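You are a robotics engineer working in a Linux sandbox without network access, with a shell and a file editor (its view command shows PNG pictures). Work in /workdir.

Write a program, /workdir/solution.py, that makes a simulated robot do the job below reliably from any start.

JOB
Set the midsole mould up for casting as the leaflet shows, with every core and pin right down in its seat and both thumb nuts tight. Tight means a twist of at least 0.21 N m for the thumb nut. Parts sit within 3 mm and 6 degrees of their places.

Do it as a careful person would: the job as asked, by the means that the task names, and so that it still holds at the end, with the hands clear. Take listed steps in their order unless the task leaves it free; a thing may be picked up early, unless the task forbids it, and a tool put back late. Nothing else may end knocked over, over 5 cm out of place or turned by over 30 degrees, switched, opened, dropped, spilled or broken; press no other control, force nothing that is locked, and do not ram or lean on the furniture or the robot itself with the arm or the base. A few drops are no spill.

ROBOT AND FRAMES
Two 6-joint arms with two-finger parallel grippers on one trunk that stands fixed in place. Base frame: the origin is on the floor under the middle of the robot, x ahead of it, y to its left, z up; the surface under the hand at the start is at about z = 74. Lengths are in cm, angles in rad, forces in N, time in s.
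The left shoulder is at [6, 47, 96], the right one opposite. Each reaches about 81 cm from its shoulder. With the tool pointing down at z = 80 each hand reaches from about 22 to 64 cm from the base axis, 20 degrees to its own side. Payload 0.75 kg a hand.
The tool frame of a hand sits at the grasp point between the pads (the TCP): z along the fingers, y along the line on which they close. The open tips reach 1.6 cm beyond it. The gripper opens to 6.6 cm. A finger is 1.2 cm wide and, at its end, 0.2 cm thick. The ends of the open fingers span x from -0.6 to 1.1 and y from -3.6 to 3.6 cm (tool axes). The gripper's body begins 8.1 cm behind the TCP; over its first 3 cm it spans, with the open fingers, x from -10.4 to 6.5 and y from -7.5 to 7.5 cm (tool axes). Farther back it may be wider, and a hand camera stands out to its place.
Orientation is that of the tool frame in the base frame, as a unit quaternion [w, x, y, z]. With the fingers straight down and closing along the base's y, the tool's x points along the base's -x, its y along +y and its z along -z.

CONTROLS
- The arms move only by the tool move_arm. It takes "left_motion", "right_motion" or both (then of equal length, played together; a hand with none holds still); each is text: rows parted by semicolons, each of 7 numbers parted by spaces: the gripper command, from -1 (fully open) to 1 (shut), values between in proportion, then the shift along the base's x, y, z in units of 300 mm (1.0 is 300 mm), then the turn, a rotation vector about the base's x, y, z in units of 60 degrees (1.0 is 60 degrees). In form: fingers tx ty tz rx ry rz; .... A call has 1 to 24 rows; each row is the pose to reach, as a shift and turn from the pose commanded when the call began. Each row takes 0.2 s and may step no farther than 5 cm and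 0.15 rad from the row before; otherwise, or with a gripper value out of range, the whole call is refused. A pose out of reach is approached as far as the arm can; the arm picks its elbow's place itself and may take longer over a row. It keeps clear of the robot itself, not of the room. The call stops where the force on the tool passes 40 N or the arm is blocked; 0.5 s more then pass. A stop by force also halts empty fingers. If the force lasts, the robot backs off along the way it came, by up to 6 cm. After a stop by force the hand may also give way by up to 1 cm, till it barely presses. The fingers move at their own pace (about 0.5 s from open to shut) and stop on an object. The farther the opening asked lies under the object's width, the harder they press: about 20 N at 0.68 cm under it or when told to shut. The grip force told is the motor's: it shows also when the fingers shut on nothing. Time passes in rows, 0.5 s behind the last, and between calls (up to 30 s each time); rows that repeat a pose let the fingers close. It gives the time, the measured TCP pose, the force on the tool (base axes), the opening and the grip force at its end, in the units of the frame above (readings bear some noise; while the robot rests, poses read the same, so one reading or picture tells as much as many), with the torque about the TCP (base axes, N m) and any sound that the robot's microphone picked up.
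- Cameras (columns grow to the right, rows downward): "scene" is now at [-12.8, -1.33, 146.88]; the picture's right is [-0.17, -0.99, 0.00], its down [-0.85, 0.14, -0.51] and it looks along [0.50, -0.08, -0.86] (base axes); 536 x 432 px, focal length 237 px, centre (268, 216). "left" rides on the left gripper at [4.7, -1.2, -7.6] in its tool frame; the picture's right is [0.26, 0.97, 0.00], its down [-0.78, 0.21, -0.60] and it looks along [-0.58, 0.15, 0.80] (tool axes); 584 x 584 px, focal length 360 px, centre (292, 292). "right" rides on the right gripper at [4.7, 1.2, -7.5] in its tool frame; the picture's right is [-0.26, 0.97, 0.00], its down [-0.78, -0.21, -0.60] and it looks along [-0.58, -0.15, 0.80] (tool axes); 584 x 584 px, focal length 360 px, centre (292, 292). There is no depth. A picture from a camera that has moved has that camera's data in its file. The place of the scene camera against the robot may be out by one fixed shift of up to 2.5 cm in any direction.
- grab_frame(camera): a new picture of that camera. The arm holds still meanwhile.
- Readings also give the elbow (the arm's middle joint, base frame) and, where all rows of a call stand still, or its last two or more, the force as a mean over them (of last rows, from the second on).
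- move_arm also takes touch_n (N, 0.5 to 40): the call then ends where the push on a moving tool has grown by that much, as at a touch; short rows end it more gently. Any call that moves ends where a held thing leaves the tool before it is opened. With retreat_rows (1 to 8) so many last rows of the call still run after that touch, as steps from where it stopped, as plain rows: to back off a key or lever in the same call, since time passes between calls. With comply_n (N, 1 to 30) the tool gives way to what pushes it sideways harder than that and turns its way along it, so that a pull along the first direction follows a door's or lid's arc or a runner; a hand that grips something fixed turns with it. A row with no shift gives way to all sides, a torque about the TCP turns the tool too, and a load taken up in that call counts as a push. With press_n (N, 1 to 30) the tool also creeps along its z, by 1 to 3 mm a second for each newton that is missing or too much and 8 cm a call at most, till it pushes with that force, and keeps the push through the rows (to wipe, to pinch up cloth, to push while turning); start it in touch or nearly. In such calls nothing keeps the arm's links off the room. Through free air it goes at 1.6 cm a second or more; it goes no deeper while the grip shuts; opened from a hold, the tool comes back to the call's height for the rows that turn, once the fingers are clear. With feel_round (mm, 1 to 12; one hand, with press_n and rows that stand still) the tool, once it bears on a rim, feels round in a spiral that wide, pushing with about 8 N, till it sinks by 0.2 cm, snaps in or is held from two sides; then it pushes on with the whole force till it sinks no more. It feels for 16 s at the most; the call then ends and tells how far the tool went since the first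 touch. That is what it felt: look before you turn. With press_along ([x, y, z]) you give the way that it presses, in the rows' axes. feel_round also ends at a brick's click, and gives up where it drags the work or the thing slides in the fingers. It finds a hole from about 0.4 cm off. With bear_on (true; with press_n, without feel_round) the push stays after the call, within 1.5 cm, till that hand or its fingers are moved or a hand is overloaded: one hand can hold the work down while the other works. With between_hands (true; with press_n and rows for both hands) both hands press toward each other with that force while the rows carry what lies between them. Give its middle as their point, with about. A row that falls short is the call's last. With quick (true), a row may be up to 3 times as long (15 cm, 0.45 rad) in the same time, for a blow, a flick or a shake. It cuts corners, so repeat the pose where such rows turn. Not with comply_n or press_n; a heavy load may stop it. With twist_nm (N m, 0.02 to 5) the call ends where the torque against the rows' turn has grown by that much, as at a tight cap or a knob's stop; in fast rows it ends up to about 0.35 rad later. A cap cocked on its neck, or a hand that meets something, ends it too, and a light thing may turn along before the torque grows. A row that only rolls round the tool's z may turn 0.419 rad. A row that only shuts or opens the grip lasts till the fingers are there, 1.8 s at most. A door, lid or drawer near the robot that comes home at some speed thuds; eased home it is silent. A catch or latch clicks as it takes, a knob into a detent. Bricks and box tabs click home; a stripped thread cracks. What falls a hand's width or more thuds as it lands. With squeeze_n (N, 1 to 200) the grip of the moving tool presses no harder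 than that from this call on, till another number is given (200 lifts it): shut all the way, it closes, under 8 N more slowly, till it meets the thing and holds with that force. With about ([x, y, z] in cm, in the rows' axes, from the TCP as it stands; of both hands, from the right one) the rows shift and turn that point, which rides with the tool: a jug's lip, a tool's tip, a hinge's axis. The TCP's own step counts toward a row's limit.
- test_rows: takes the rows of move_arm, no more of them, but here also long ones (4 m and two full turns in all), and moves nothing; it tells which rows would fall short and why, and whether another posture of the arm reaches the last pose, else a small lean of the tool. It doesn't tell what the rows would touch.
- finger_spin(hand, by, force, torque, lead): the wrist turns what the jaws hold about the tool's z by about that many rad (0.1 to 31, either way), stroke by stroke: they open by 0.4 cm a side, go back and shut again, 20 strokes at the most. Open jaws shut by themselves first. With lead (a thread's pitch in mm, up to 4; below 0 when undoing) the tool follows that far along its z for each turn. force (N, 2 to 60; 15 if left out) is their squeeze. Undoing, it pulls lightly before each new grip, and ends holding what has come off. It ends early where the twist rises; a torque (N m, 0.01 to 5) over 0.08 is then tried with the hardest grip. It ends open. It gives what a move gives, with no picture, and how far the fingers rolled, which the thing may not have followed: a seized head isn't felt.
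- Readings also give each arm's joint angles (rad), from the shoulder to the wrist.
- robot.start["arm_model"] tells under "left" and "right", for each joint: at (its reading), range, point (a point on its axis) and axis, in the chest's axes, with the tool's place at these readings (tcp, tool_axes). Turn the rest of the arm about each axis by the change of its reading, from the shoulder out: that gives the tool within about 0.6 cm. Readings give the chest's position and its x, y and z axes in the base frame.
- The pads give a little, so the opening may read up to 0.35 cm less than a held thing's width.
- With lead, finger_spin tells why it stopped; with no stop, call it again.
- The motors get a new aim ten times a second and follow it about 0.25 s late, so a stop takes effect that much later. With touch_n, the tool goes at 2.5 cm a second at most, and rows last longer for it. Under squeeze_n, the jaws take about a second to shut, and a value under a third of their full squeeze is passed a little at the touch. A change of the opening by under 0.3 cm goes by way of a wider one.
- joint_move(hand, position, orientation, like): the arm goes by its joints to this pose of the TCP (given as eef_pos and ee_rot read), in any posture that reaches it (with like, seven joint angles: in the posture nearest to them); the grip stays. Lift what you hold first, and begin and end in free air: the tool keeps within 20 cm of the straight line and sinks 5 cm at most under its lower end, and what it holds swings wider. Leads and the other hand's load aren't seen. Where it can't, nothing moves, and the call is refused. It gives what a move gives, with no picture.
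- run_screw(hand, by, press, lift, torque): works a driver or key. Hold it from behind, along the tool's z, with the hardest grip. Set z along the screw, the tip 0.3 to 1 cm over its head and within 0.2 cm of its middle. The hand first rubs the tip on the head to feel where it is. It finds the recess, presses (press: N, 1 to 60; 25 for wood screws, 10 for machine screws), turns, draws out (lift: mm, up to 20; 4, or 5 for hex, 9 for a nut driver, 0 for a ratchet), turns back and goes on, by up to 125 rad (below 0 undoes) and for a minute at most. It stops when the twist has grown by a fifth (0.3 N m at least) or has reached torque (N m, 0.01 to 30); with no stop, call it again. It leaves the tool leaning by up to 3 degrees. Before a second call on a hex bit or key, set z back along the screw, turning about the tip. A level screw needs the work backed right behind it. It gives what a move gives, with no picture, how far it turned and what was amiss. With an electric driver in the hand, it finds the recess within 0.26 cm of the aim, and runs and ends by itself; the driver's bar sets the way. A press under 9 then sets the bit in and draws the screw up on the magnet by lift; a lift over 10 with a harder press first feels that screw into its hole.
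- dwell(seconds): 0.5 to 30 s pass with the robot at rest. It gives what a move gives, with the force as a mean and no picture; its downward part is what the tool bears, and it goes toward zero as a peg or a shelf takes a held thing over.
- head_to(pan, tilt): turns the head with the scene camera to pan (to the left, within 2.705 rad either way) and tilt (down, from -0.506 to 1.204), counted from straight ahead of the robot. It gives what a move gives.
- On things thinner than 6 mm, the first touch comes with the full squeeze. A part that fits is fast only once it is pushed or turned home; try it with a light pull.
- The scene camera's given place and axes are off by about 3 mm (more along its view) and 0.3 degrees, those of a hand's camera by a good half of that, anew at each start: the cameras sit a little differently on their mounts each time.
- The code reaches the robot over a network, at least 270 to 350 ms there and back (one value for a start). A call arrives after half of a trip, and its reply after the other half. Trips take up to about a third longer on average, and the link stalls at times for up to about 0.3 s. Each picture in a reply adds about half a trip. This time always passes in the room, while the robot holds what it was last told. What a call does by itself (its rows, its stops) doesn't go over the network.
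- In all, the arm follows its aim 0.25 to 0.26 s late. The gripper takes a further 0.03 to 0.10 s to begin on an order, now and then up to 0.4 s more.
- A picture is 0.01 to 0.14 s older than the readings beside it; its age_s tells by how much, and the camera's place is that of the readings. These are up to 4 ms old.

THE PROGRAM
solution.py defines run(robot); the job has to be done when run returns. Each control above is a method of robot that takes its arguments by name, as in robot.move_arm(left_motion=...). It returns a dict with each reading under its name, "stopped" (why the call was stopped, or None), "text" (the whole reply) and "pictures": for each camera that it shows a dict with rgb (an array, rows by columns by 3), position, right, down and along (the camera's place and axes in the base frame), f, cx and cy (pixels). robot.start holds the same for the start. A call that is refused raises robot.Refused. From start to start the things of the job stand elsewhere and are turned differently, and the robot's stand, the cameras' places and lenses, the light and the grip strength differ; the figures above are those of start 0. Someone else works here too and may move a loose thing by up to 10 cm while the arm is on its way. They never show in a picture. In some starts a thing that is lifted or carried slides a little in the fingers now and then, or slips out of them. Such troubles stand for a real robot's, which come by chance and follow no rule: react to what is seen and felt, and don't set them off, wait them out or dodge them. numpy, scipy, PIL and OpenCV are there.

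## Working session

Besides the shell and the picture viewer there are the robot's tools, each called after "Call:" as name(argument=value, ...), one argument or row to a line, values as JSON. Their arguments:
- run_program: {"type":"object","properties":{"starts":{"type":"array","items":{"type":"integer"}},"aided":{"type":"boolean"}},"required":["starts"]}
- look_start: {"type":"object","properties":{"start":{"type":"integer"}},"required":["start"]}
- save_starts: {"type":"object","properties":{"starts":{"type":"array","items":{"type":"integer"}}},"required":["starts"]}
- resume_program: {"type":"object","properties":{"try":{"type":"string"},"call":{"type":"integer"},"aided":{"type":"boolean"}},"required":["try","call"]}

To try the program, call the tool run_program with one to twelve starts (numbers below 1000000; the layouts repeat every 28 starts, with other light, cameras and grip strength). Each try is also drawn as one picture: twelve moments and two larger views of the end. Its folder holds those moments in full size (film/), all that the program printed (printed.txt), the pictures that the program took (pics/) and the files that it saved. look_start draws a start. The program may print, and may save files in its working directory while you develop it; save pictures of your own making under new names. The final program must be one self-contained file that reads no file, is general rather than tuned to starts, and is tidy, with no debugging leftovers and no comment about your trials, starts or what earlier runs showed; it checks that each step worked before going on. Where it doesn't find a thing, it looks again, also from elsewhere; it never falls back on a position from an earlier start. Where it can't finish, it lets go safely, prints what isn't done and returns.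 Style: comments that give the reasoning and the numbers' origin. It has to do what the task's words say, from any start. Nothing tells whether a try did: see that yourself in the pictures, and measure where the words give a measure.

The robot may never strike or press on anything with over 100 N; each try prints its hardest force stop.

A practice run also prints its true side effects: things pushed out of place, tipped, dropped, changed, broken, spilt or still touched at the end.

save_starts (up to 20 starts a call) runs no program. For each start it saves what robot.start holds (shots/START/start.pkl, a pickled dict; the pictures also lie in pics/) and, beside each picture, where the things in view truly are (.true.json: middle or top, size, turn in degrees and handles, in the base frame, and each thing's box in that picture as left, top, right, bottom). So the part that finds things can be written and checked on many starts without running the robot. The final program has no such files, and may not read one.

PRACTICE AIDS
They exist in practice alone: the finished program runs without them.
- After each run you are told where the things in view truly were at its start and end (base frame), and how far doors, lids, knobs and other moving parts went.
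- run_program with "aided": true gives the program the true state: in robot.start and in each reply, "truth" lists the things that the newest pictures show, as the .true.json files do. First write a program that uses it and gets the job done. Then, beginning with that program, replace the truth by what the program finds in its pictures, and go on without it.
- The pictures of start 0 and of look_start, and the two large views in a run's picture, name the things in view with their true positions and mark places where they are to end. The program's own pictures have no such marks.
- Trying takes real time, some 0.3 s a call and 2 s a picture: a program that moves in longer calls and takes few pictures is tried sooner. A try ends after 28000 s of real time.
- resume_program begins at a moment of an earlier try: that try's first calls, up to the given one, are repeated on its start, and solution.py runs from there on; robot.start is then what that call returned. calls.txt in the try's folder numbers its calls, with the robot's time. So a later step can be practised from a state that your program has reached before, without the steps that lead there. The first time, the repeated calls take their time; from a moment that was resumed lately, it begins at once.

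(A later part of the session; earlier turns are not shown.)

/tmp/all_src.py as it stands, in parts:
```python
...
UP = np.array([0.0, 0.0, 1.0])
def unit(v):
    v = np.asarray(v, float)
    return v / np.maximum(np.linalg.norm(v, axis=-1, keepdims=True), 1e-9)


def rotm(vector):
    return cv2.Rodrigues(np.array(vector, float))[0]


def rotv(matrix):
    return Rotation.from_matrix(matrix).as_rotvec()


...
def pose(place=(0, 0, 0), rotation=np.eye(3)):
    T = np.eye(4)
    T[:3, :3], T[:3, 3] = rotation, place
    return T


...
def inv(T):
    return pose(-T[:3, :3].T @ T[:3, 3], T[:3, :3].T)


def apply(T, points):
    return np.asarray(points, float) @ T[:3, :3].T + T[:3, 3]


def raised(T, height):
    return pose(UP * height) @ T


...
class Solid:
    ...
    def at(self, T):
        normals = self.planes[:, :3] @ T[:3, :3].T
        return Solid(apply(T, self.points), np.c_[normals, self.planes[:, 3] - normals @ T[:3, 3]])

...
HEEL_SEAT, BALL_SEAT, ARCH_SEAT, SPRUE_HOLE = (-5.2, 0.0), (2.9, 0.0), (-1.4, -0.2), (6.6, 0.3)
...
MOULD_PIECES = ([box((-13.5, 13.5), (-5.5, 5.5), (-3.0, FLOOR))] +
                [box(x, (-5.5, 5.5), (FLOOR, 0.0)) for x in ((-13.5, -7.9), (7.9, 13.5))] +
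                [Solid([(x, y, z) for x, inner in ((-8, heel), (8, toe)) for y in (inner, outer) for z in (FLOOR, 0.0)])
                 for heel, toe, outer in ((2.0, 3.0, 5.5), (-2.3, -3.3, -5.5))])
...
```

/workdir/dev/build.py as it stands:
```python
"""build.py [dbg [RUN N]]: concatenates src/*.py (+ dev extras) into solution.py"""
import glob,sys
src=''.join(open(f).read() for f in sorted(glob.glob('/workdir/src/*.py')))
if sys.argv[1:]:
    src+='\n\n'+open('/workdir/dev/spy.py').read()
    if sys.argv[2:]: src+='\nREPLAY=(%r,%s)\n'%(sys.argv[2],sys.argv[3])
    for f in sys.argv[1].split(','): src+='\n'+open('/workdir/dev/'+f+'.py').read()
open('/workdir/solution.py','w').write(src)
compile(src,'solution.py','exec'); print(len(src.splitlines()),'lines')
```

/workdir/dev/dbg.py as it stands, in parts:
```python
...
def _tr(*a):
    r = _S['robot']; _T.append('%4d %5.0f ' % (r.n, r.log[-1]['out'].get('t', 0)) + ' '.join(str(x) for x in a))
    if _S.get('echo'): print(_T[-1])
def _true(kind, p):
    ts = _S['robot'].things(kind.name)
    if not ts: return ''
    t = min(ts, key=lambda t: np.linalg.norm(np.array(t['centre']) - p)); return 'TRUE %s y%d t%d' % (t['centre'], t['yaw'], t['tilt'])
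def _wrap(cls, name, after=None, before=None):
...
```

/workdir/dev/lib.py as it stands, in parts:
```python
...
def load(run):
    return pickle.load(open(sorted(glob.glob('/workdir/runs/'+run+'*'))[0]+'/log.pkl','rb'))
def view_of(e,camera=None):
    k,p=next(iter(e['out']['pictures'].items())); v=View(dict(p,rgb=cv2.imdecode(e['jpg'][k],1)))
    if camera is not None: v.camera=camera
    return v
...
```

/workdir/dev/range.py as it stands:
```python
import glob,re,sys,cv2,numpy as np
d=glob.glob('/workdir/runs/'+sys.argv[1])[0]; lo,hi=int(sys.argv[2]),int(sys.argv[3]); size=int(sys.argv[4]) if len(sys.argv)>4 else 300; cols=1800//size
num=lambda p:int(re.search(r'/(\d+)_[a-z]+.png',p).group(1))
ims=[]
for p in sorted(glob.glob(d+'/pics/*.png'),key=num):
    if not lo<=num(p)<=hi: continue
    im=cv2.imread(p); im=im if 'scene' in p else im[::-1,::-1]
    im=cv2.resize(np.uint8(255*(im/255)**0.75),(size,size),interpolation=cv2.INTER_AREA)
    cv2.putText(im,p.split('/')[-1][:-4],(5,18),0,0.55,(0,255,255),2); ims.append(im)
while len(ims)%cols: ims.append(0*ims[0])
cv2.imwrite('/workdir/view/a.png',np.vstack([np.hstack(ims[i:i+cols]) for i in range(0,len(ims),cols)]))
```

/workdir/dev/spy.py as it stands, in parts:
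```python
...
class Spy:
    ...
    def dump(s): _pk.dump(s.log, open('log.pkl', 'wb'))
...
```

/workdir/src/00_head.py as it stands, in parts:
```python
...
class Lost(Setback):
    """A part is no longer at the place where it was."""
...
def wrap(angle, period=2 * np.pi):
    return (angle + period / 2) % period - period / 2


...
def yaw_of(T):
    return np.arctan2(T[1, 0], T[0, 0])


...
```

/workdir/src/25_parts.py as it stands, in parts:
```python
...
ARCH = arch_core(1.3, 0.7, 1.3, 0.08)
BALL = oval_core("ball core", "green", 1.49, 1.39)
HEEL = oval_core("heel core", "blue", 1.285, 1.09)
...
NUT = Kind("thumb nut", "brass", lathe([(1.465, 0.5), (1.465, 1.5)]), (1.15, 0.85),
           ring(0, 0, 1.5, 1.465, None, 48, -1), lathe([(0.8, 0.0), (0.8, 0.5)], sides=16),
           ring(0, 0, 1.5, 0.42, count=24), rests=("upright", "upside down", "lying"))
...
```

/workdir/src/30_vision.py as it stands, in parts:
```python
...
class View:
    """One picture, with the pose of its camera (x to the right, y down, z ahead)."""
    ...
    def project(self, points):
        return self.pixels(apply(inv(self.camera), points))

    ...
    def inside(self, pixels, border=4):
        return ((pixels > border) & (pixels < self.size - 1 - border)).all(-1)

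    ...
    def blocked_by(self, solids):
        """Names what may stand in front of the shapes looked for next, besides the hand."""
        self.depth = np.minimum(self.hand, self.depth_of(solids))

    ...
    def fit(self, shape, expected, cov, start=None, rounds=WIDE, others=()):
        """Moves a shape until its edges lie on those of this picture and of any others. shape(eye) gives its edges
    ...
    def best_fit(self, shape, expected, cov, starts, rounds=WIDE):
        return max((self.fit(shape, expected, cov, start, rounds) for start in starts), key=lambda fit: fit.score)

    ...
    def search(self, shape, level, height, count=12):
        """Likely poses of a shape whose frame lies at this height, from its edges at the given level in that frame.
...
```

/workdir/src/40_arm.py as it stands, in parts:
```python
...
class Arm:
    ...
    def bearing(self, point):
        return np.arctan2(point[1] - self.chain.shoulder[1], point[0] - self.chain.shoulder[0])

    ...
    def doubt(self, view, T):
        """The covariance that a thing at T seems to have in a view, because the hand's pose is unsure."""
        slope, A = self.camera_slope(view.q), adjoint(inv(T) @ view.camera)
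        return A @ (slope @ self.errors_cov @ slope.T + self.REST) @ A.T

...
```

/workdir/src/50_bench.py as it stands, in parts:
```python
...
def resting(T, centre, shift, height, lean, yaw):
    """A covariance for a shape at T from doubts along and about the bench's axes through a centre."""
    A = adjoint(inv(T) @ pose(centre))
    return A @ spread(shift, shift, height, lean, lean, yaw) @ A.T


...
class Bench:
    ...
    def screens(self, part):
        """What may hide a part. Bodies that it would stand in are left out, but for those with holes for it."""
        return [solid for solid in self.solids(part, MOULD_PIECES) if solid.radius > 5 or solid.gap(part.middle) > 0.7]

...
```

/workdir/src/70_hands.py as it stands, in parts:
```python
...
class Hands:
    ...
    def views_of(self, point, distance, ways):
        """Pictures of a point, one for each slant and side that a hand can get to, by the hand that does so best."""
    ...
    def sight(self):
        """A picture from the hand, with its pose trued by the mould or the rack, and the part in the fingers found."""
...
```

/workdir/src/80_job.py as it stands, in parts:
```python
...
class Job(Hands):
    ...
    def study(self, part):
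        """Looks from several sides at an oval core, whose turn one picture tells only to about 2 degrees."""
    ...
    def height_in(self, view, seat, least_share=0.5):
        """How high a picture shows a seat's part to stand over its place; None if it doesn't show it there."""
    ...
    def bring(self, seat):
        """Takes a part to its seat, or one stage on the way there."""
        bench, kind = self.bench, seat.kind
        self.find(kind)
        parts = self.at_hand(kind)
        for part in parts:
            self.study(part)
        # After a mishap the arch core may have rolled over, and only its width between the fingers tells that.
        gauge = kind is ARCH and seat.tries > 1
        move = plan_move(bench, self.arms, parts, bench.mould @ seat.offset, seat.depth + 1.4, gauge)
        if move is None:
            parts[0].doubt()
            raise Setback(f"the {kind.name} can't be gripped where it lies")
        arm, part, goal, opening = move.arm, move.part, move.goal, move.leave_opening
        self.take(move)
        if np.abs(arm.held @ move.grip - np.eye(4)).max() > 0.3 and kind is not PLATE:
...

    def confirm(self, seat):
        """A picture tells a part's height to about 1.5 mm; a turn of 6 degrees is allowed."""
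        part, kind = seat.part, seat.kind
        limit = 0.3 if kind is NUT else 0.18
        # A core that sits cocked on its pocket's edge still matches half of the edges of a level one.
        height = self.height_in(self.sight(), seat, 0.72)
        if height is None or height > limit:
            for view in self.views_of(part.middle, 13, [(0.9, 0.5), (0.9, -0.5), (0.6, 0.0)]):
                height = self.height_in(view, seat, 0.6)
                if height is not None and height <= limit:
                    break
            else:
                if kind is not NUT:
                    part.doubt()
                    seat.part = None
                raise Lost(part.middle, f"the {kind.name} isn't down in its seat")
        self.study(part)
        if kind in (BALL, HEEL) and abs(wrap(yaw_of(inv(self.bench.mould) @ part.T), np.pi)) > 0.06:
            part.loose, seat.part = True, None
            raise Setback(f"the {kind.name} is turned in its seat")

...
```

```bash
cd /workdir; cat > dev/ar1.py <<'E'
"""collect views of the arch core in its pocket (camera in mould frame) -> /tmp/arch/*.pkl"""
exec(open('/workdir/dev/lib.py').read())
from multiprocessing import Pool
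os.makedirs('/tmp/arch',exist_ok=True)
SEAT=pose((*ARCH_SEAT,-1.4))
def one(d):
    try: L=pickle.load(open(d+'/log.pkl','rb'))
    except Exception: return
    out=[]
    for n,e in enumerate(L):
        fits=dict(e.get('fits',[]))
        if 'mould' not in fits or not e.get('jpg'): continue
        T=e['out'].get('truth'); T=(T['things'] if isinstance(T,dict) else T) or []
        a=[t for t in T if t['name']=='arch core']
        if not a or a[0]['centre'][2]>77.6 or a[0]['centre'][2]<76.8: continue
        cam=inv(fits['mould']); v=view_of(e,cam); p=apply(SEAT,UP*1.3)
        if not v.inside(v.project(p),40) or np.linalg.norm(cam[:3,3]-p)>19: continue
        if e['depth'][int(v.project(p)[1]/3),int(v.project(p)[0]/3)]<100: continue
        out.append(dict(run=d.split('/')[-1],n=n,pic=next(iter(e['out']['pictures'].values())),jpg=next(iter(e['jpg'].values())),cam=cam,hand=e['depth'],truth=a[0],others=[t for t in T if t['name'] in('ball core','heel core')],w=e['out'].get('right_width')))
    pickle.dump(out,open('/tmp/arch/'+d.split('/')[-1]+'.pkl','wb')); return len(out)
if __name__=='__main__':
    with Pool(6) as p: print(p.map(one,sorted(d[:-8] for d in glob.glob('/workdir/runs/0[23]*/log.pkl'))[-85:]))
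E
nproc; time python3 dev/ar1.py; python3 - <<'E'
import pickle,glob
for f in sorted(glob.glob('/tmp/arch/*.pkl')):
    for r in pickle.load(open(f,'rb')):
        if r['truth']['tilt']%180>2 or r['truth']['centre'][2]>77.1: print(r['run'],r['n'],r['truth']['centre'],r['truth']['tilt'])
E
```

```text
2
[0, 4, 6, 6, 4, 10, 0, 0, 0, 0, 0, 0, 0, 0, 0, 0, 0, 0, 0, 14, 12, 17, 13, 13, 14, 13, 11, 13, 12, 13, 11, 12, 10, 12, 11, 13, 14, 13, 13, 13, 10, 14, 12, 11, 11, 12, 20, 11, 12, 12, 14, 11, 13, 12, 13, 11, 10, 11, 13, 12, 11, 10, 10, 12, 12, 12, 12, 9, 14, 12, 12, 13, 12, 12, 10, 12, 13, 12, 12, 12, 12, 14, 13, 11, 11]
027_start16 36 [48.3, -5.7, 77.3] 15
027_start16 38 [48.3, -5.7, 77.3] 15
027_start16 40 [48.3, -5.7, 77.3] 15
027_start16 44 [48.3, -5.7, 77.3] 15
027_start21 32 [48.4, -5.7, 77.3] 15
027_start21 52 [48.4, -5.7, 77.3] 15
027_start21 62 [48.4, -5.7, 77.3] 15
027_start21 67 [48.4, -5.7, 77.3] 15
027_start21 69 [48.4, -5.7, 77.3] 15
027_start21 71 [48.4, -5.7, 77.3] 15
027_start21 89 [48.4, -5.7, 77.3] 15
027_start21 91 [48.4, -5.7, 77.3] 15
027_start21 99 [48.4, -5.7, 77.3] 15
027_start21 101 [48.4, -5.7, 77.3] 15
027_start21 103 [48.4, -5.7, 77.3] 15
027_start21 146 [48.4, -5.7, 77.3] 15
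027_start21 157 [48.4, -5.7, 77.3] 15
033_start326 47 [48.4, -5.6, 77.1] 90
033_start326 49 [48.4, -5.6, 77.1] 90
033_start326 69 [48.4, -5.6, 77.1] 90
033_start326 76 [48.4, -5.6, 77.1] 90
033_start326 81 [48.4, -5.6, 77.1] 90
033_start326 83 [48.4, -5.6, 77.1] 90
033_start326 85 [48.4, -5.6, 77.1] 90
033_start326 105 [48.4, -5.6, 77.1] 90
033_start326 118 [48.4, -5.6, 77.1] 90
033_start326 120 [48.4, -5.6, 77.1] 90
033_start326 189 [48.4, -5.6, 77.1] 90
033_start326 201 [48.4, -5.6, 77.1] 90
real	0m18.706s
user	0m31.307s
sys	0m3.694s
```

```bash
cd /workdir; python3 dev/range.py 036_start512 85 190 300; sed -n '/def learn/,/^    def [a-z_]*(.*/p' src/40_arm.py; sed -n '/def screens/,/^    def [a-z_]*(.*/p' src/50_bench.py;  sed -n '/def bearing/,/^    def [a-z_]*(.*/p' src/40_arm.py
```

```text
    def learn(self, view, fit, real, real_cov=np.zeros((6, 6))):
        """A Kalman step: a thing that is really at one pose showed at another. Moves the view and the fit along."""
        in_camera = inv(view.camera) @ fit.T
        A = adjoint(inv(in_camera))
        noise = np.linalg.inv(A.T @ fit.info @ A + 1e-2 * np.eye(6)) + self.REST
        noise += adjoint(in_camera) @ real_cov @ adjoint(in_camera).T
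        before = self.errors
        for _ in range(3):
            slope = self.camera_slope(view.q)
            miss = untwist(inv(self.camera_at(view.q)) @ real @ inv(in_camera))
            gain = self.errors_cov @ slope.T @ np.linalg.inv(slope @ self.errors_cov @ slope.T + noise)
            self.errors = before + gain @ (miss + slope @ (self.errors - before))
        self.errors_cov = (np.eye(15) - gain @ slope) @ self.errors_cov
        view.camera = self.camera_at(view.q)
        fit.T = view.camera @ in_camera

    def look(self):
    def screens(self, part):
        """What may hide a part. Bodies that it would stand in are left out, but for those with holes for it."""
        return [solid for solid in self.solids(part, MOULD_PIECES) if solid.radius > 5 or solid.gap(part.middle) > 0.7]

    def surfaces(self, without=None, block=(MOULD_BLOCK,)):
    def bearing(self, point):
        return np.arctan2(point[1] - self.chain.shoulder[1], point[0] - self.chain.shoulder[0])

    def camera_slope(self, q):
```

View /workdir/view/a.png

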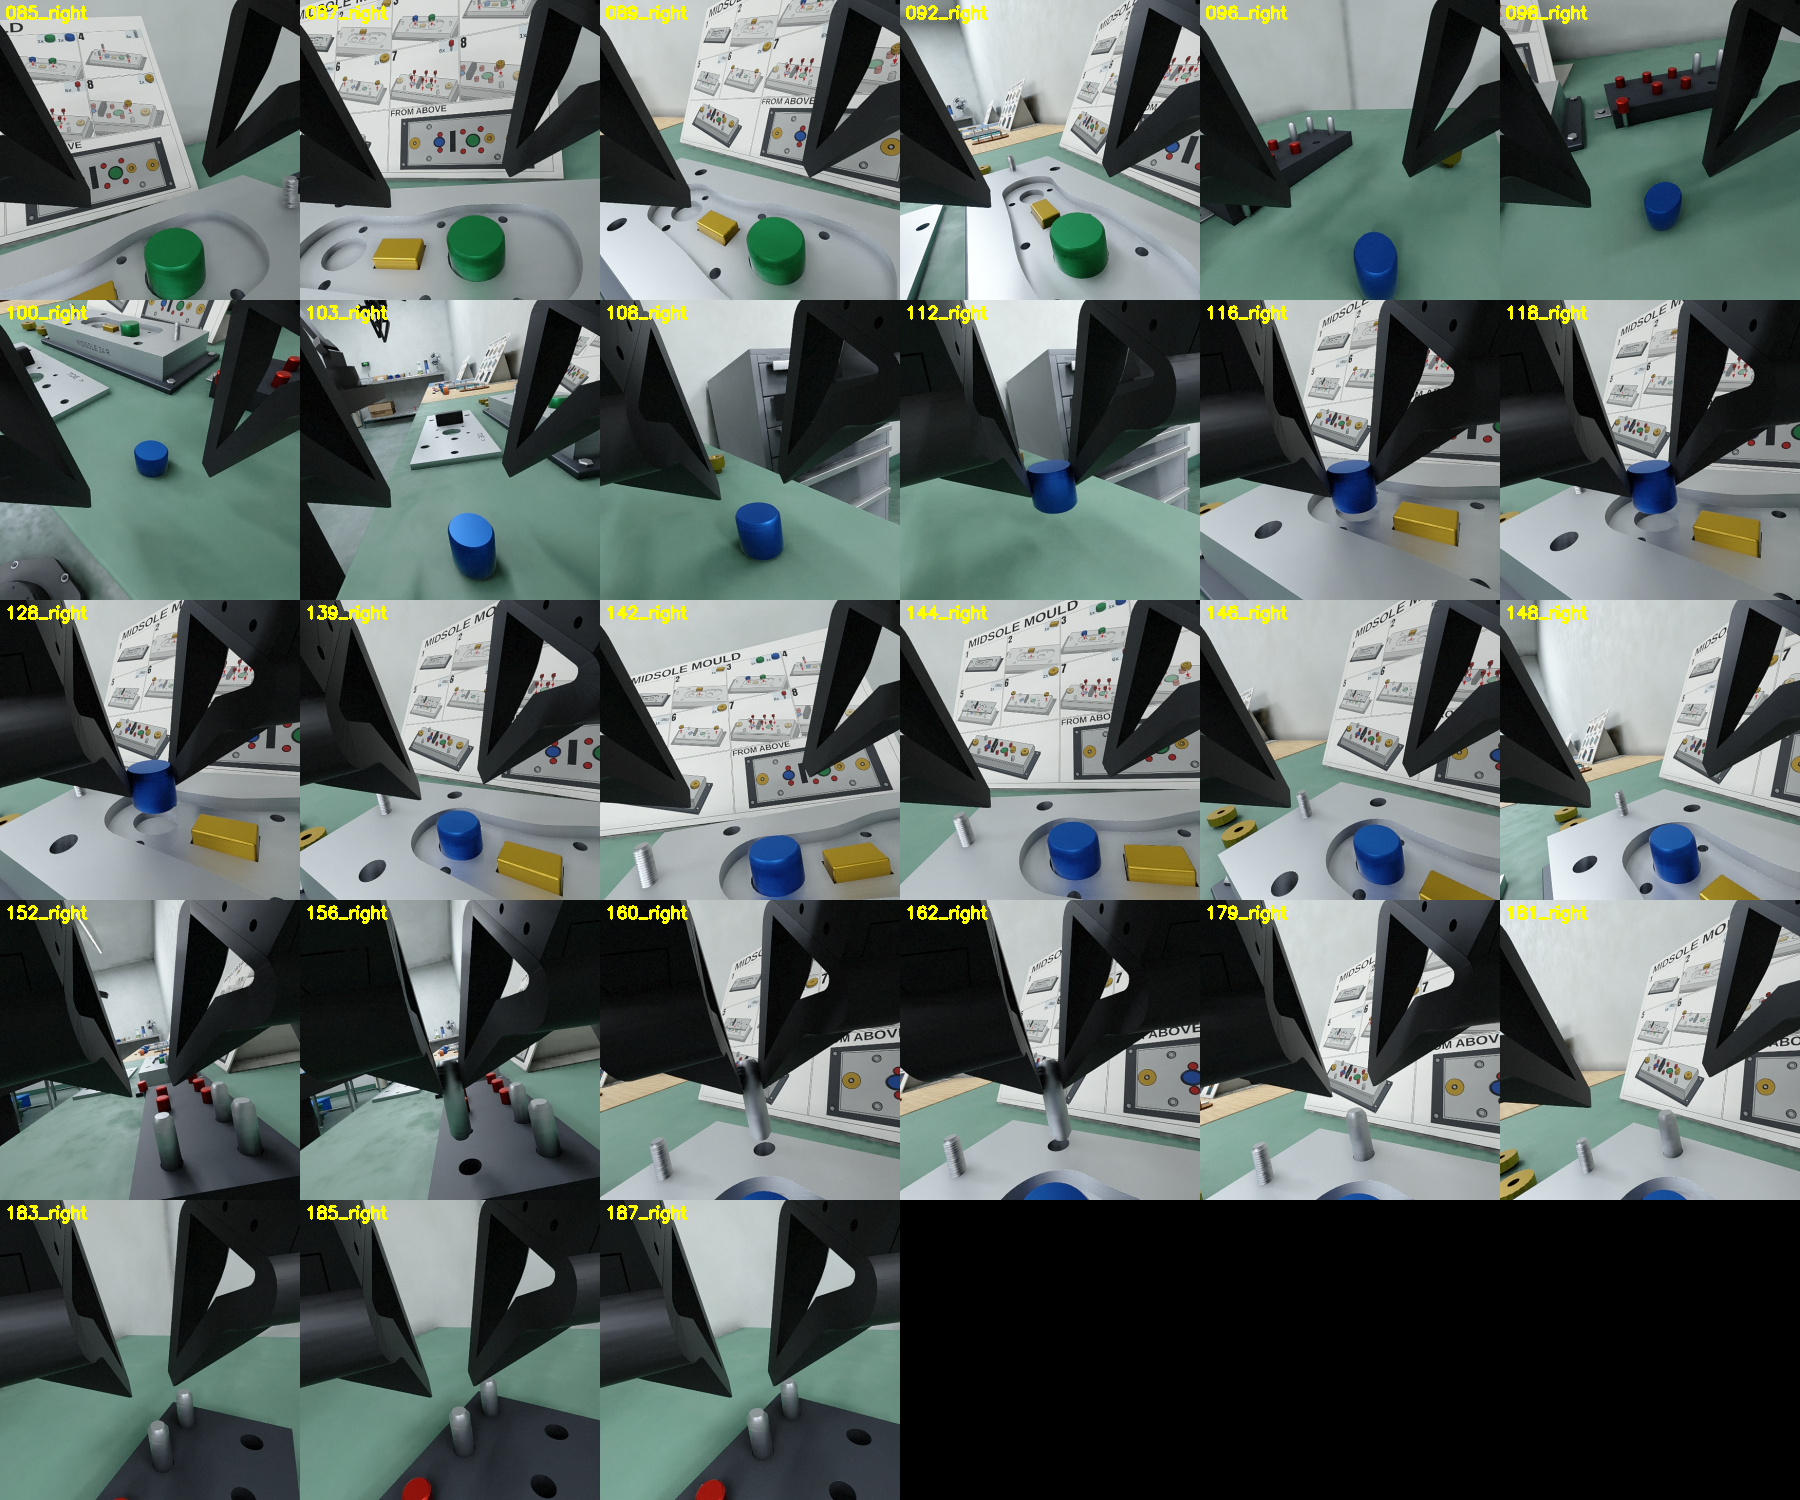

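```bash
cd /workdir; cat > dev/ar2.py <<'E'
exec(open('/workdir/dev/lib.py').read())
from multiprocessing import Pool
SEAT=pose((*ARCH_SEAT,-1.4))
def blocks(r):
    s=list(MOULD_PIECES)
    for t in r.get('others',[]):
        if abs(t['centre'][2]-77.5)<0.2:
            k,p=(BALL,BALL_SEAT) if t['name']=='ball core' else (HEEL,HEEL_SEAT); s+=[h.at(pose((*p,-1.4))) for h in k.hulls]
    return s
def test(v):
    T=SEAT; cov=resting(T,T[:3,3],0.05,0.5,0.01,0.1)
    lev=v.best_fit(ARCH.edges,T,cov,[raised(T,h) for h in (0,0.3,0.6)])
    cocked=[raised(T,0.3)@pose(rotation=rotm((0,p,0))) for p in(-0.25,0.25)]
    free=v.best_fit(ARCH.edges,T,resting(T,T[:3,3],0.1,0.5,0.15,0.1),[T]+cocked)
    c=max((v.fit(ARCH.edges,C,resting(C,C[:3,3],0.1,0.1,0.03,0.05)) for C in cocked),key=lambda f:f.score)
    r=rotv(T[:3,:3].T@free.T[:3,:3])
    return [lev.share,lev.T[2,3]+1.4,lev.score/lev.in_sight,c.score/max(c.in_sight,1),free.share,r[0],r[1],free.T[2,3]+1.4]
def one(f):
    out=[]
    for r in pickle.load(open(f,'rb')):
        v=View(dict(r['pic'],rgb=cv2.imdecode(r['jpg'],1))); v.camera=r['cam']; v.hand=r['hand'].astype(np.float32); v.blocked_by(blocks(r))
        d=apply(SEAT,UP*1.3)-v.camera[:3,3]
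        out.append((r['run'],r['n'],r['truth']['tilt'],np.degrees(np.arctan2(d[1],d[0])),np.linalg.norm(d),np.arccos(-unit(d)[2]),*test(v)))
    return out
if __name__=='__main__':
    with Pool(2) as p: R=sum(p.map(one,sorted(glob.glob('/tmp/arch/*.pkl'))),[])
    pickle.dump(R,open('/tmp/ar2.pkl','wb'))
E
time OMP_NUM_THREADS=1 python3 dev/ar2.py; cat > /tmp/y.py <<'E'
import pickle,numpy as np
np.set_printoptions(precision=2,suppress=True,linewidth=200)
R=pickle.load(open('/tmp/ar2.pkl','rb')); A=np.array([r[2:] for r in R],float); az=np.abs(A[:,1]); az=np.minimum(az,180-az)
print('cols tilt az dist slant | levshare levh levscore cockscore | freeshare roll pitch h')
for r,a in zip(R,A):
    if r[2]==15: print(r[0],r[1],a)
for lo,hi in((0,20),(20,40),(40,60),(60,91)):
    m=(A[:,0]%180<3)&(az>=lo)&(az<hi); print(lo,hi,m.sum()); B=np.c_[A[m][:,4:],A[m][:,6]-A[m][:,7]]; print(np.percentile(B,[0,2,50,98,100],axis=0))
E
python3 /tmp/y.py
```

```text
cols tilt az dist slant | levshare levh levscore cockscore | freeshare roll pitch h
027_start16 36 [ 15.   166.62  12.1    0.5    0.6   -0.11   0.22   0.16   0.83  -0.03  -0.22  -0.18]
027_start16 38 [ 15.   149.34  12.67   0.78   0.35   0.46   0.02   0.18   0.63  -0.06  -0.16   0.19]
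027_start16 40 [15.   92.94 12.66  0.81  0.31  0.36  0.01  0.12  0.45 -0.05 -0.09  0.29]
027_start16 44 [ 15.   172.8   11.8    0.62   0.62  -0.09   0.22   0.23   0.96  -0.02  -0.23  -0.09]
027_start21 32 [ 15.   168.92  11.84   0.44   0.58  -0.07   0.19   0.12   0.94  -0.03  -0.22  -0.17]
027_start21 52 [ 15.   174.12  13.55   0.81   0.38  -0.07   0.05  -0.     0.46  -0.06  -0.04  -0.06]
027_start21 62 [ 15.   177.36  14.44   0.74   0.69  -0.08   0.25   0.15   0.8   -0.02  -0.23  -0.03]
027_start21 67 [ 15.   121.27  11.72   0.73   0.38   0.02   0.05   0.36   0.5   -0.08  -0.14   0.22]
027_start21 69 [ 15.   160.81  13.72   0.9    0.34  -0.06  -0.01   0.16   0.7   -0.05  -0.22   0.07]
027_start21 71 [  15.   -172.05   14.24    0.92    0.54   -0.08    0.11    0.24    0.78   -0.01   -0.23    0.04]
027_start21 89 [15.   55.64 11.65  0.8   0.44  0.39  0.11  0.45  0.68  0.05 -0.13  0.43]
027_start21 91 [15.   53.72 11.68  0.78  0.39  0.4   0.08  0.4   0.84 -0.04 -0.18  0.36]
027_start21 99 [15.   53.49 12.86  0.71  0.5   0.35  0.16  0.42  0.68  0.06 -0.14  0.4 ]
027_start21 101 [15.   47.37 12.37  0.91  0.35  0.45  0.04  0.29  0.7   0.07 -0.18  0.4 ]
027_start21 103 [15.   77.07 10.99  0.65  0.39  0.17  0.06  0.11  0.64 -0.05 -0.13  0.29]
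027_start21 146 [15.   79.06 13.8   0.66  0.39  0.25  0.08  0.31  0.72 -0.06 -0.16  0.24]
027_start21 157 [15.   75.62 14.85  0.62  0.39  0.39  0.07  0.21  0.7  -0.06 -0.13  0.25]
0 20 315
[[ 0.34 -0.31  0.03 -0.14  0.36 -0.05 -0.16 -0.31 -0.05]
 [ 0.37 -0.21  0.06 -0.07  0.48 -0.03 -0.1  -0.25  0.  ]
 [ 0.79 -0.07  0.35  0.12  0.81  0.01 -0.01 -0.07  0.22]
 [ 1.    0.03  0.58  0.45  1.    0.04  0.02  0.03  0.46]
 [ 1.    0.11  0.63  0.53  1.    0.06  0.05  0.08  0.51]]
20 40 90
[[ 0.44 -0.29  0.11 -0.16  0.48 -0.09 -0.05 -0.27  0.  ]
 [ 0.55 -0.28  0.17 -0.06  0.7  -0.07 -0.05 -0.22  0.01]
 [ 0.83 -0.08  0.35  0.09  0.88 -0.02  0.01 -0.09  0.22]
 [ 1.    0.05  0.54  0.49  1.    0.05  0.03  0.03  0.44]
 [ 1.    0.09  0.57  0.5   1.    0.05  0.03  0.08  0.45]]
40 60 156
[[ 0.54 -0.14  0.16 -0.09  0.69 -0.07 -0.04 -0.21  0.01]
 [ 0.65 -0.11  0.21 -0.08  0.75 -0.05 -0.04 -0.13  0.14]
 [ 0.87 -0.04  0.39  0.02  0.88 -0.02  0.01 -0.05  0.37]
 [ 0.97  0.03  0.49  0.2   0.97  0.01  0.03  0.    0.52]
 [ 0.98  0.13  0.51  0.46  1.    0.03  0.03  0.04  0.57]]
60 91 247
[[ 0.55 -0.12  0.19 -0.1   0.71 -0.12 -0.04 -0.26  0.2 ]
 [ 0.61 -0.11  0.23 -0.08  0.74 -0.12 -0.03 -0.17  0.25]
 [ 0.84 -0.04  0.4  -0.03  0.85 -0.02  0.   -0.09  0.43]
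 [ 0.99  0.04  0.54  0.1   1.    0.03  0.03  0.01  0.57]
 [ 1.    0.07  0.56  0.15  1.    0.03  0.04  0.05  0.62]]
real	1m2.684s
user	1m57.401s
sys	0m1.101s
```

```bash
cd /workdir; cat > /tmp/y.py <<'E'
import glob,re,numpy as np
rows=[]
for f in sorted(glob.glob('/workdir/runs/0[23]*/trace.txt')):
    if f.split('/')[3]<'027': continue
    L=open(f).read().split('\n'); 
    i=next((k for k,l in enumerate(L) if 'insert at [-1.4' in l),None)
    if i is None: continue
    j=next((k for k in range(i,len(L)) if 'sink arch' in L[k]),None)
    if j is None: continue
    ps=[(l,re.search(r'TRUE \[(.*?)\] y(-?\d+) t(\d+)',l)) for l in L[i:j] if ' push ' in l or 'circle' in l]
    ps=[(l,np.array(eval(m.group(1))),int(m.group(3))) for l,m in ps if m]
    if not ps: continue
    c=ps[0][1]; x=round((c[0]-3.3)/5)*5+3.3; y=round((c[1]+0.6)/5)*5-0.6
    off=re.search(r'(?:push|circle) \[(.*?)\]',ps[0][0]).group(1)
    rows.append((c[0]-x,c[1]-y,c[2]-77,max(p[2]%180 for p in ps),sum('circle' in p[0] for p in ps)))
    print(f.split('/')[3],np.round(rows[-1],2),'hand off',off,'| tilts',[p[2] for p in ps],[l.split('vs grip')[1].split('TRUE')[0] for l in L[i:j] if ' load ' in l][-1:])
A=np.array(rows); print(A.mean(0),A.std(0))
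E
python3 /tmp/y.py | cut -c1-170
```

```text
027_start11 [-0.3 -0.1  0.7  3.   4. ] hand off -0.5 -0.5  2.3 | tilts [3, 3, 3, 3, 2] [' [0.  0.1 0.1] lean 0.2 yaw -89.8 ']
027_start12 [-0.1 -0.1  0.6  3.   0. ] hand off 0.4 0.8 0.4 | tilts [2, 3] [' [-0.  -0.   0.2] lean 0.4 yaw 89.9 ']
027_start16 [ 0.  -0.3  0.7  8.   0. ] hand off  0.5 -0.2 -0.3 | tilts [4, 8] [' [-0.1 -0.   0.1] lean 0.6 yaw 89.5 ']
027_start20 [0.1 0.  0.9 2.  1. ] hand off 1.5 1.9 2.7 | tilts [2, 2] [' [-0.1 -0.   0.4] lean 0.4 yaw 89.0 ']
027_start21 [ 0.  -0.1  0.8  5.   0. ] hand off 1.5 0.5 0.5 | tilts [5, 5] [' [-0.1 -0.1  0.2] lean 0.4 yaw 89.8 ']
027_start24 [ 0.  -0.1  0.6  1.   0. ] hand off 0.9 0.4 0.2 | tilts [1, 1] [' [-0.2 -0.   0.2] lean 1.1 yaw 91.3 ']
027_start26 [ 0.  -0.2  0.7  3.   4. ] hand off 1.3 0.4 1.4 | tilts [2, 1, 1, 1, 3] [' [-0.3 -0.2  0.2] lean 0.3 yaw 90.2 ']
027_start27 [0.  0.  0.9 2.  1. ] hand off 1.  1.4 3.2 | tilts [2, 1] [' [ 0.6 -0.3  0.4] lean 1.1 yaw 89.6 ']
027_start3 [-0.1 -0.2  0.7  3.   1. ] hand off 0.5 1.3 0.4 | tilts [2, 2, 3] [' [-0.1 -0.  -0. ] lean 0.3 yaw 90.4 ']
027_start4 [-0.1 -0.1  0.7  4.   0. ] hand off 0.5 0.2 0.3 | tilts [4, 4] [' [-0.1  0.1  0.2] lean 0.4 yaw 89.3 ']
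027_start5 [-0.2 -0.2  0.7  2.   4. ] hand off -0.8  0.   2.  | tilts [1, 1, 1, 1, 2] [' [-0.1 -0.2  0.5] lean 0.5 yaw 89.8 ']
027_start8 [-0.1  0.1  0.9  2.   4. ] hand off 1.5 1.2 4.4 | tilts [2, 1, 1, 1, 1] [' [ 0.2 -0.4 -0.2] lean 0.6 yaw -90.6 ']
028_start0 [0.  0.  0.6 2.  0. ] hand off 1.3 1.1 0.1 | tilts [2, 2, 2] [' [ 0.1 -0.1  0.2] lean 1.1 yaw 90.5 ']
028_start1 [-0.1 -0.1  0.6  1.   0. ] hand off 0.5 0.8 0.7 | tilts [1, 1] [' [-0.8 -0.2 -0.4] lean 0.9 yaw 90.9 ']
028_start12 [0.  0.1 0.7 2.  1. ] hand off 0.6 2.3 1.9 | tilts [2, 2] [' [-0.2  0.1  0.2] lean 1.3 yaw 90.7 ']
028_start2 [ 0.  -0.1  0.6  1.   0. ] hand off -0.3  0.5  0.6 | tilts [1, 1] [' [-0.3 -0.1  0.2] lean 1.0 yaw 89.7 ']
028_start20 [-0.1  0.   0.5  2.   0. ] hand off -0.2  0.4 -0.4 | tilts [1, 2] [' [-0.6 -0.   0. ] lean 0.4 yaw 88.9 ']
028_start21 [-0.1  0.   0.5  2.   0. ] hand off -0.   1.1 -0.3 | tilts [2, 2] [' [-0.2  0.1  0.3] lean 0.5 yaw 89.7 ']
028_start24 [-0.1 -0.1  0.4  1.   0. ] hand off  0.1  0.1 -0.6 | tilts [1, 1] [' [0.3 0.1 0.2] lean 1.0 yaw 91.0 ']
028_start26 [0.  0.  0.6 2.  2. ] hand off 1.  2.  1.6 | tilts [2, 2, 2] [' [0.2 0.1 0.4] lean 1.4 yaw 90.3 ']
028_start27 [-0.2 -0.1  0.7  1.   4. ] hand off -0.5  0.6  1.5 | tilts [1, 1, 1, 1, 1] [' [ 0.5 -0.   0.3] lean 0.5 yaw 90.1 ']
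028_start6 [0.1 0.  0.7 2.  1. ] hand off 1.  0.9 2.1 | tilts [2, 1] [' [0.1 0.1 0.4] lean 0.4 yaw 89.8 ']
028_start7 [-0.1 -0.1  0.6  3.   1. ] hand off 0.5 0.7 1.8 | tilts [2, 2, 3] [' [-0.3  0.2  0.4] lean 0.4 yaw 90.3 ']
028_start8 [-0.1 -0.1  0.6  1.   2. ] hand off  1.1 -0.5  1.4 | tilts [1, 1, 1] [' [ 0.6 -0.1 -0.2] lean 1.0 yaw -90.0 ']
029_start122 [ 0.  -0.1  0.4  1.   0. ] hand off  0.6 -0.3 -0.5 | tilts [1, 1] [' [ 0.2  0.  -0. ] lean 1.0 yaw -90.0 ']
029_start31 [-0.1  0.   0.5  3.   4. ] hand off 0.8 0.4 1.4 | tilts [1, 1, 1, 2, 3] [' [-0.3 -0.   0.2] lean 0.1 yaw 90.4 ']
029_start32 [ 0.  -0.1  0.5  2.   0. ] hand off 0.4 1.2 0.5 | tilts [1, 2] [' [-0.   0.1  0.5] lean 0.5 yaw 89.1 ']
029_start33 [-0.1 -0.3  0.7  2.   4. ] hand off  0.4 -0.1  1.  | tilts [2, 2, 2, 1, 1, 1] [' [ 0.6 -0.4  2. ] lean 0.7 yaw 91.2 ']
029_start37 [-0.1 -0.1  0.5  2.   0. ] hand off  1.1  0.2 -0.5 | tilts [2, 2] [' [ 0.4  0.  -0.1] lean 0.5 yaw 89.1 ']
029_start39 [-0.1 -0.1  0.5  2.   0. ] hand off  0.8 -0.4  0.1 | tilts [1, 2] [' [ 0.8 -0.2  0.1] lean 0.7 yaw -90.4 ']
029_start41 [-0.1 -0.1  0.4  2.   0. ] hand off 0.6 0.9 0.4 | tilts [1, 2] [' [-0.4  0.1  0.2] lean 0.5 yaw 89.3 ']
029_start42 [-0.1 -0.1  0.5  2.   0. ] hand off 0.5 0.1 0.5 | tilts [2, 2, 2] [' [ 0.2  0.  -0.2] lean 0.4 yaw -89.8 ']
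029_start43 [ 0.  -0.1  0.5  1.   0. ] hand off -0.2  0.3 -0.1 | tilts [1, 1] [' [-0.   0.   0.3] lean 0.6 yaw 91.2 ']
029_start44 [0.1 0.  0.8 4.  2. ] hand off 0.8 0.5 3.4 | tilts [2, 3, 4, 4] [' [-0.   0.1  0.5] lean 1.3 yaw 90.2 ']
029_start47 [-0.1 -0.2  0.7  3.   4. ] hand off 0.2 0.  1.7 | tilts [2, 3, 3, 2, 2] [' [0.5 0.  0.2] lean 0.3 yaw 89.5 ']
029_start49 [ 0.  -0.1  0.6  2.   0. ] hand off 0.7 1.  0.2 | tilts [2, 2] [' [ 0.  -0.   2.6] lean 1.0 yaw 89.7 ']
030_start17 [0.  0.  0.4 2.  0. ] hand off -0.2  0.5 -0.4 | tilts [2, 1] [' [-0.5  0.1  0.2] lean 1.1 yaw 90.4 ']
030_start18 [ 0.  -0.1  0.6  2.   0. ] hand off -0.1  0.8  0.9 | tilts [2, 2] [' [-0.4  0.1  0.2] lean 1.0 yaw 90.3 ']
030_start22 [-0.2 -0.1  0.7  1.   4. ] hand off 0.3 1.  1.7 | tilts [1, 1, 1, 1, 1] [' [ 0.7 -0.   0.1] lean 0.4 yaw 90.4 ']
030_start23 [0.1 0.  0.8 2.  1. ] hand off 1.2 1.  2.6 | tilts [1, 2, 2] [' [-0.1  0.2  0.3] lean 0.7 yaw -90.0 ']
030_start25 [0.2 0.1 0.8 1.  1. ] hand off 1.9 1.8 2.  | tilts [1, 1] [' [0.1 0.1 0.4] lean 1.0 yaw 90.6 ']
030_start29 [-0.1 -0.1  0.5  2.   0. ] hand off  1.1 -0.2  0.2 | tilts [1, 2] [' [-0.1 -0.1 -0.5] lean 0.7 yaw -88.7 ']
030_start35 [-0.1 -0.1  0.5  2.   0. ] hand off 0.  1.3 0.5 | tilts [1, 2] [' [-0.9  0.1  0.3] lean 0.3 yaw 90.5 ']
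030_start36 [-0.1  0.   0.6  1.   0. ] hand off 0.5 0.5 0.7 | tilts [1, 1] [' [ 1.  -0.3  0.4] lean 1.2 yaw -90.3 ']
030_start48 [-0.1 -0.1  0.6  3.   0. ] hand off -0.1  0.3  0.4 | tilts [2, 3] [' [0.2 0.1 0.4] lean 0.2 yaw 90.2 ']
030_start55 [0.2 0.1 0.7 2.  1. ] hand off 1.8 1.6 2.5 | tilts [1, 2, 2, 1] [' [-0.2  0.1  0.5] lean 1.3 yaw 89.9 ']
030_start67 [-0.1 -0.1  0.5  2.   0. ] hand off  0.5 -0.5  0.7 | tilts [2, 2] [' [0.3 0.  0.5] lean 0.5 yaw -90.1 ']
030_start77 [-0.1 -0.1  0.6  2.   0. ] hand off  1.1  0.6 -0.  | tilts [2, 2] [' [0.1 0.  0.2] lean 0.8 yaw 89.5 ']
031_start29 [-0.1 -0.1  0.5  2.   0. ] hand off  1.1 -0.2  0.2 | tilts [1, 2] [' [-0.  -0.1 -0.5] lean 0.7 yaw -88.7 ']
032_start23 [-0.1  0.   0.3  1.   0. ] hand off  0.2  0.3 -1.2 | tilts [1, 0] [' [-0.4 -0.   0.4] lean 0.8 yaw -90.4 ']
032_start29 [ 0.1 -0.1  0.6  2.   1. ] hand off 0.9 0.9 1.3 | tilts [1, 2] [' [-0.  -0.2 -0.4] lean 0.9 yaw 90.8 ']
032_start48 [0.  0.  0.5 3.  0. ] hand off 0.3 0.7 1.3 | tilts [3, 3] [' [-0.1  0.4  0.6] lean 0.1 yaw 89.9 ']
032_start57 [ 0.  -0.1  0.2  1.   0. ] hand off -0.  -0.7 -2.4 | tilts [1, 1] [' [0.1 0.  0.1] lean 0.9 yaw 90.6 ']
033_start309 [ 0.  -0.2  0.7  1.   0. ] hand off 0.3 0.4 0.9 | tilts [1, 1] [' [-0.5 -0.2 -0.2] lean 0.7 yaw 90.0 ']
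033_start315 [-0.1  0.   0.6  2.   0. ] hand off 0.6 1.2 0.4 | tilts [2, 1] [' [ 0.9 -0.   0.7] lean 1.2 yaw 90.7 ']
033_start316 [-0.2  0.   0.6  1.   0. ] hand off 1.2 0.4 0.6 | tilts [1, 1, 1] [' [ 1.2 -0.1  0.2] lean 1.4 yaw -90.3 ']
033_start319 [-0.1 -0.1  0.3  2.   0. ] hand off  0.8 -0.4 -1.7 | tilts [1, 2] [' [ 0.6 -0.2  0.7] lean 0.1 yaw -90.3 ']
033_start320 [-0.1 -0.1  0.4  0.   0. ] hand off  0.7  0.1 -0.9 | tilts [0, 0] [' [ 0.6 -0.   0.5] lean 1.4 yaw 90.3 ']
033_start324 [0.1 0.  0.8 4.  4. ] hand off 2.1 1.4 3.5 | tilts [2, 2, 2, 2, 3, 4] [' [0.  0.1 0.1] lean 0.3 yaw 89.9 ']
033_start326 [ 0.2  0.1  0.7 92.   1. ] hand off 1.1 1.6 3.3 | tilts [91, 92] [' [0.  0.  0.1] lean 0.7 yaw 90.7 ']
033_start327 [-0.1  0.   0.6  3.   0. ] hand off 1.  0.3 1.  | tilts [3, 3] [' [ 0.3 -0.1  0.6] lean 0.7 yaw -90.6 ']
033_start328 [-0.1 -0.1  0.5  2.   0. ] hand off 0.  0.  0.3 | tilts [2, 2, 2] [' [-0.5  0.1  0.4] lean 0.2 yaw 89.9 ']
033_start332 [ 0.  -0.1  0.5  1.   0. ] hand off 0.7 0.4 0.4 | tilts [1, 1] [' [-0.3  0.1  0.3] lean 1.2 yaw 90.5 ']
033_start333 [0.  0.  0.7 1.  0. ] hand off 1.  0.9 0.7 | tilts [1, 1, 1] [' [-0.1  0.   0.3] lean 1.3 yaw 90.7 ']
033_start335 [ 0.  -0.1  0.5  2.   0. ] hand off -0.1  0.8 -0.1 | tilts [1, 2] [' [-0.7  0.1  0.3] lean 0.4 yaw 89.9 ']
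034_start326 [-0.1  0.   0.6  3.   4. ] hand off  0.1 -0.3  2.  | tilts [1, 3, 2, 2, 2, 2] [' [ 0.1  0.  -0.2] lean 0.2 yaw -90.1 ']
[-0.04545455 -0.06818182  0.59848485  3.46969697  0.92424242] [ 0.09563475  0.08377295  0.14194795 11.04154647  1.47000934]
```

```bash
cd /workdir; python3 - <<'E'
p='src/80_job.py'; s=open(p).read()
a=s.index('    def confirm(self, seat):'); b=s.index('        self.study(part)\n        if kind in (BALL, HEEL) and abs(')
new='''    def is_down(self, seat):
        """A picture tells a part's height to about 1.5 mm. Where one leaves a doubt, others are taken."""
        limit = 0.3 if seat.kind is NUT else 0.18
        # A core that sits cocked on its pocket's edge still matches half of the edges of a level one.
        height = self.height_in(self.sight(), seat, 0.72)
        if height is not None and height <= limit:
            return True
        views = self.views_of(seat.part.middle, 13, [(0.9, 0.5), (0.9, -0.5), (0.6, 0.0)])
        return any(height is not None and height <= limit
                   for height in (self.height_in(view, seat, 0.6) for view in views))

    def lies_flat(self, seat):
        """The arch core, 2.6 long, can rest with one end on the rim of its pocket, 0.6 higher. Seen along its length
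        it then looks much as if it were in. From the side, a picture tells its slope to about 0.04."""
        bench, part = self.bench, seat.part
        across = wrap(yaw_of(bench.mould) + np.pi / 2 - self.arm.bearing(part.middle), np.pi)
        for view in self.views_of(part.middle, 11, [(0.8, 0.7 * across), (0.6, across), (0.9, 0.4 * across)]):
            view.blocked_by(bench.screens(part))
            T = self.seen @ bench.mould @ seat.offset
            cocked = [T @ pose(0.3 * UP, rotm((0, slope, 0))) for slope in (-0.25, 0.25)]
            fit = view.best_fit(ARCH.edges, T, resting(T, T[:3, 3], 0.1, 0.5, 0.15, 0.1), [T] + cocked)
            if fit.share > 0.6:
                return abs(fit.T[2, 0]) < 0.07 and fit.T[2, 3] < T[2, 3] + 0.18
        return False

    def confirm(self, seat):
        """A part that isn't right in its seat is taken out again. Of the 6 degrees allowed, 3.5 are granted."""
        part, kind = seat.part, seat.kind
        if not self.is_down(seat) or (kind is ARCH and not self.lies_flat(seat)):
            if kind is not NUT:
                part.doubt()
                seat.part = None
            raise Lost(part.middle, f"the {kind.name} isn't down in its seat")
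'''
open(p,'w').write(s[:a]+new+s[b:])
d=open('dev/dbg.py').read()
if 'lies_flat' not in d:
    d+='''
def _flat(s, o, c, seat):
    _tr('   flat', o, _true(ARCH, seat.part.middle), [('%.2f' % f.share, '%.3f' % f.T[2, 0], '%.2f' % (f.T[2, 3] - 76.4)) for f in _S.get('bf', [])[c:] if f.shape == ARCH.edges])
_wrap(View, 'best_fit', lambda s, o, c, *a, **k: _S.setdefault('bf', []).append(o))
_wrap(Job, 'lies_flat', _flat, lambda s, seat: len(_S.get('bf', [])))
'''
    open('dev/dbg.py','w').write(d)
open('dev/archonly.py','w').write('''_steps = leaflet_steps
def leaflet_steps(): return _steps()[:1]
''')
E
sed -n '/^def wrap/,/^def /p' src/00_head.py; python3 dev/build.py dbg,archonly
```

```text
def wrap(angle, period=2 * np.pi):
    return (angle + period / 2) % period - period / 2


def pose(place=(0, 0, 0), rotation=np.eye(3)):
2655 lines
```

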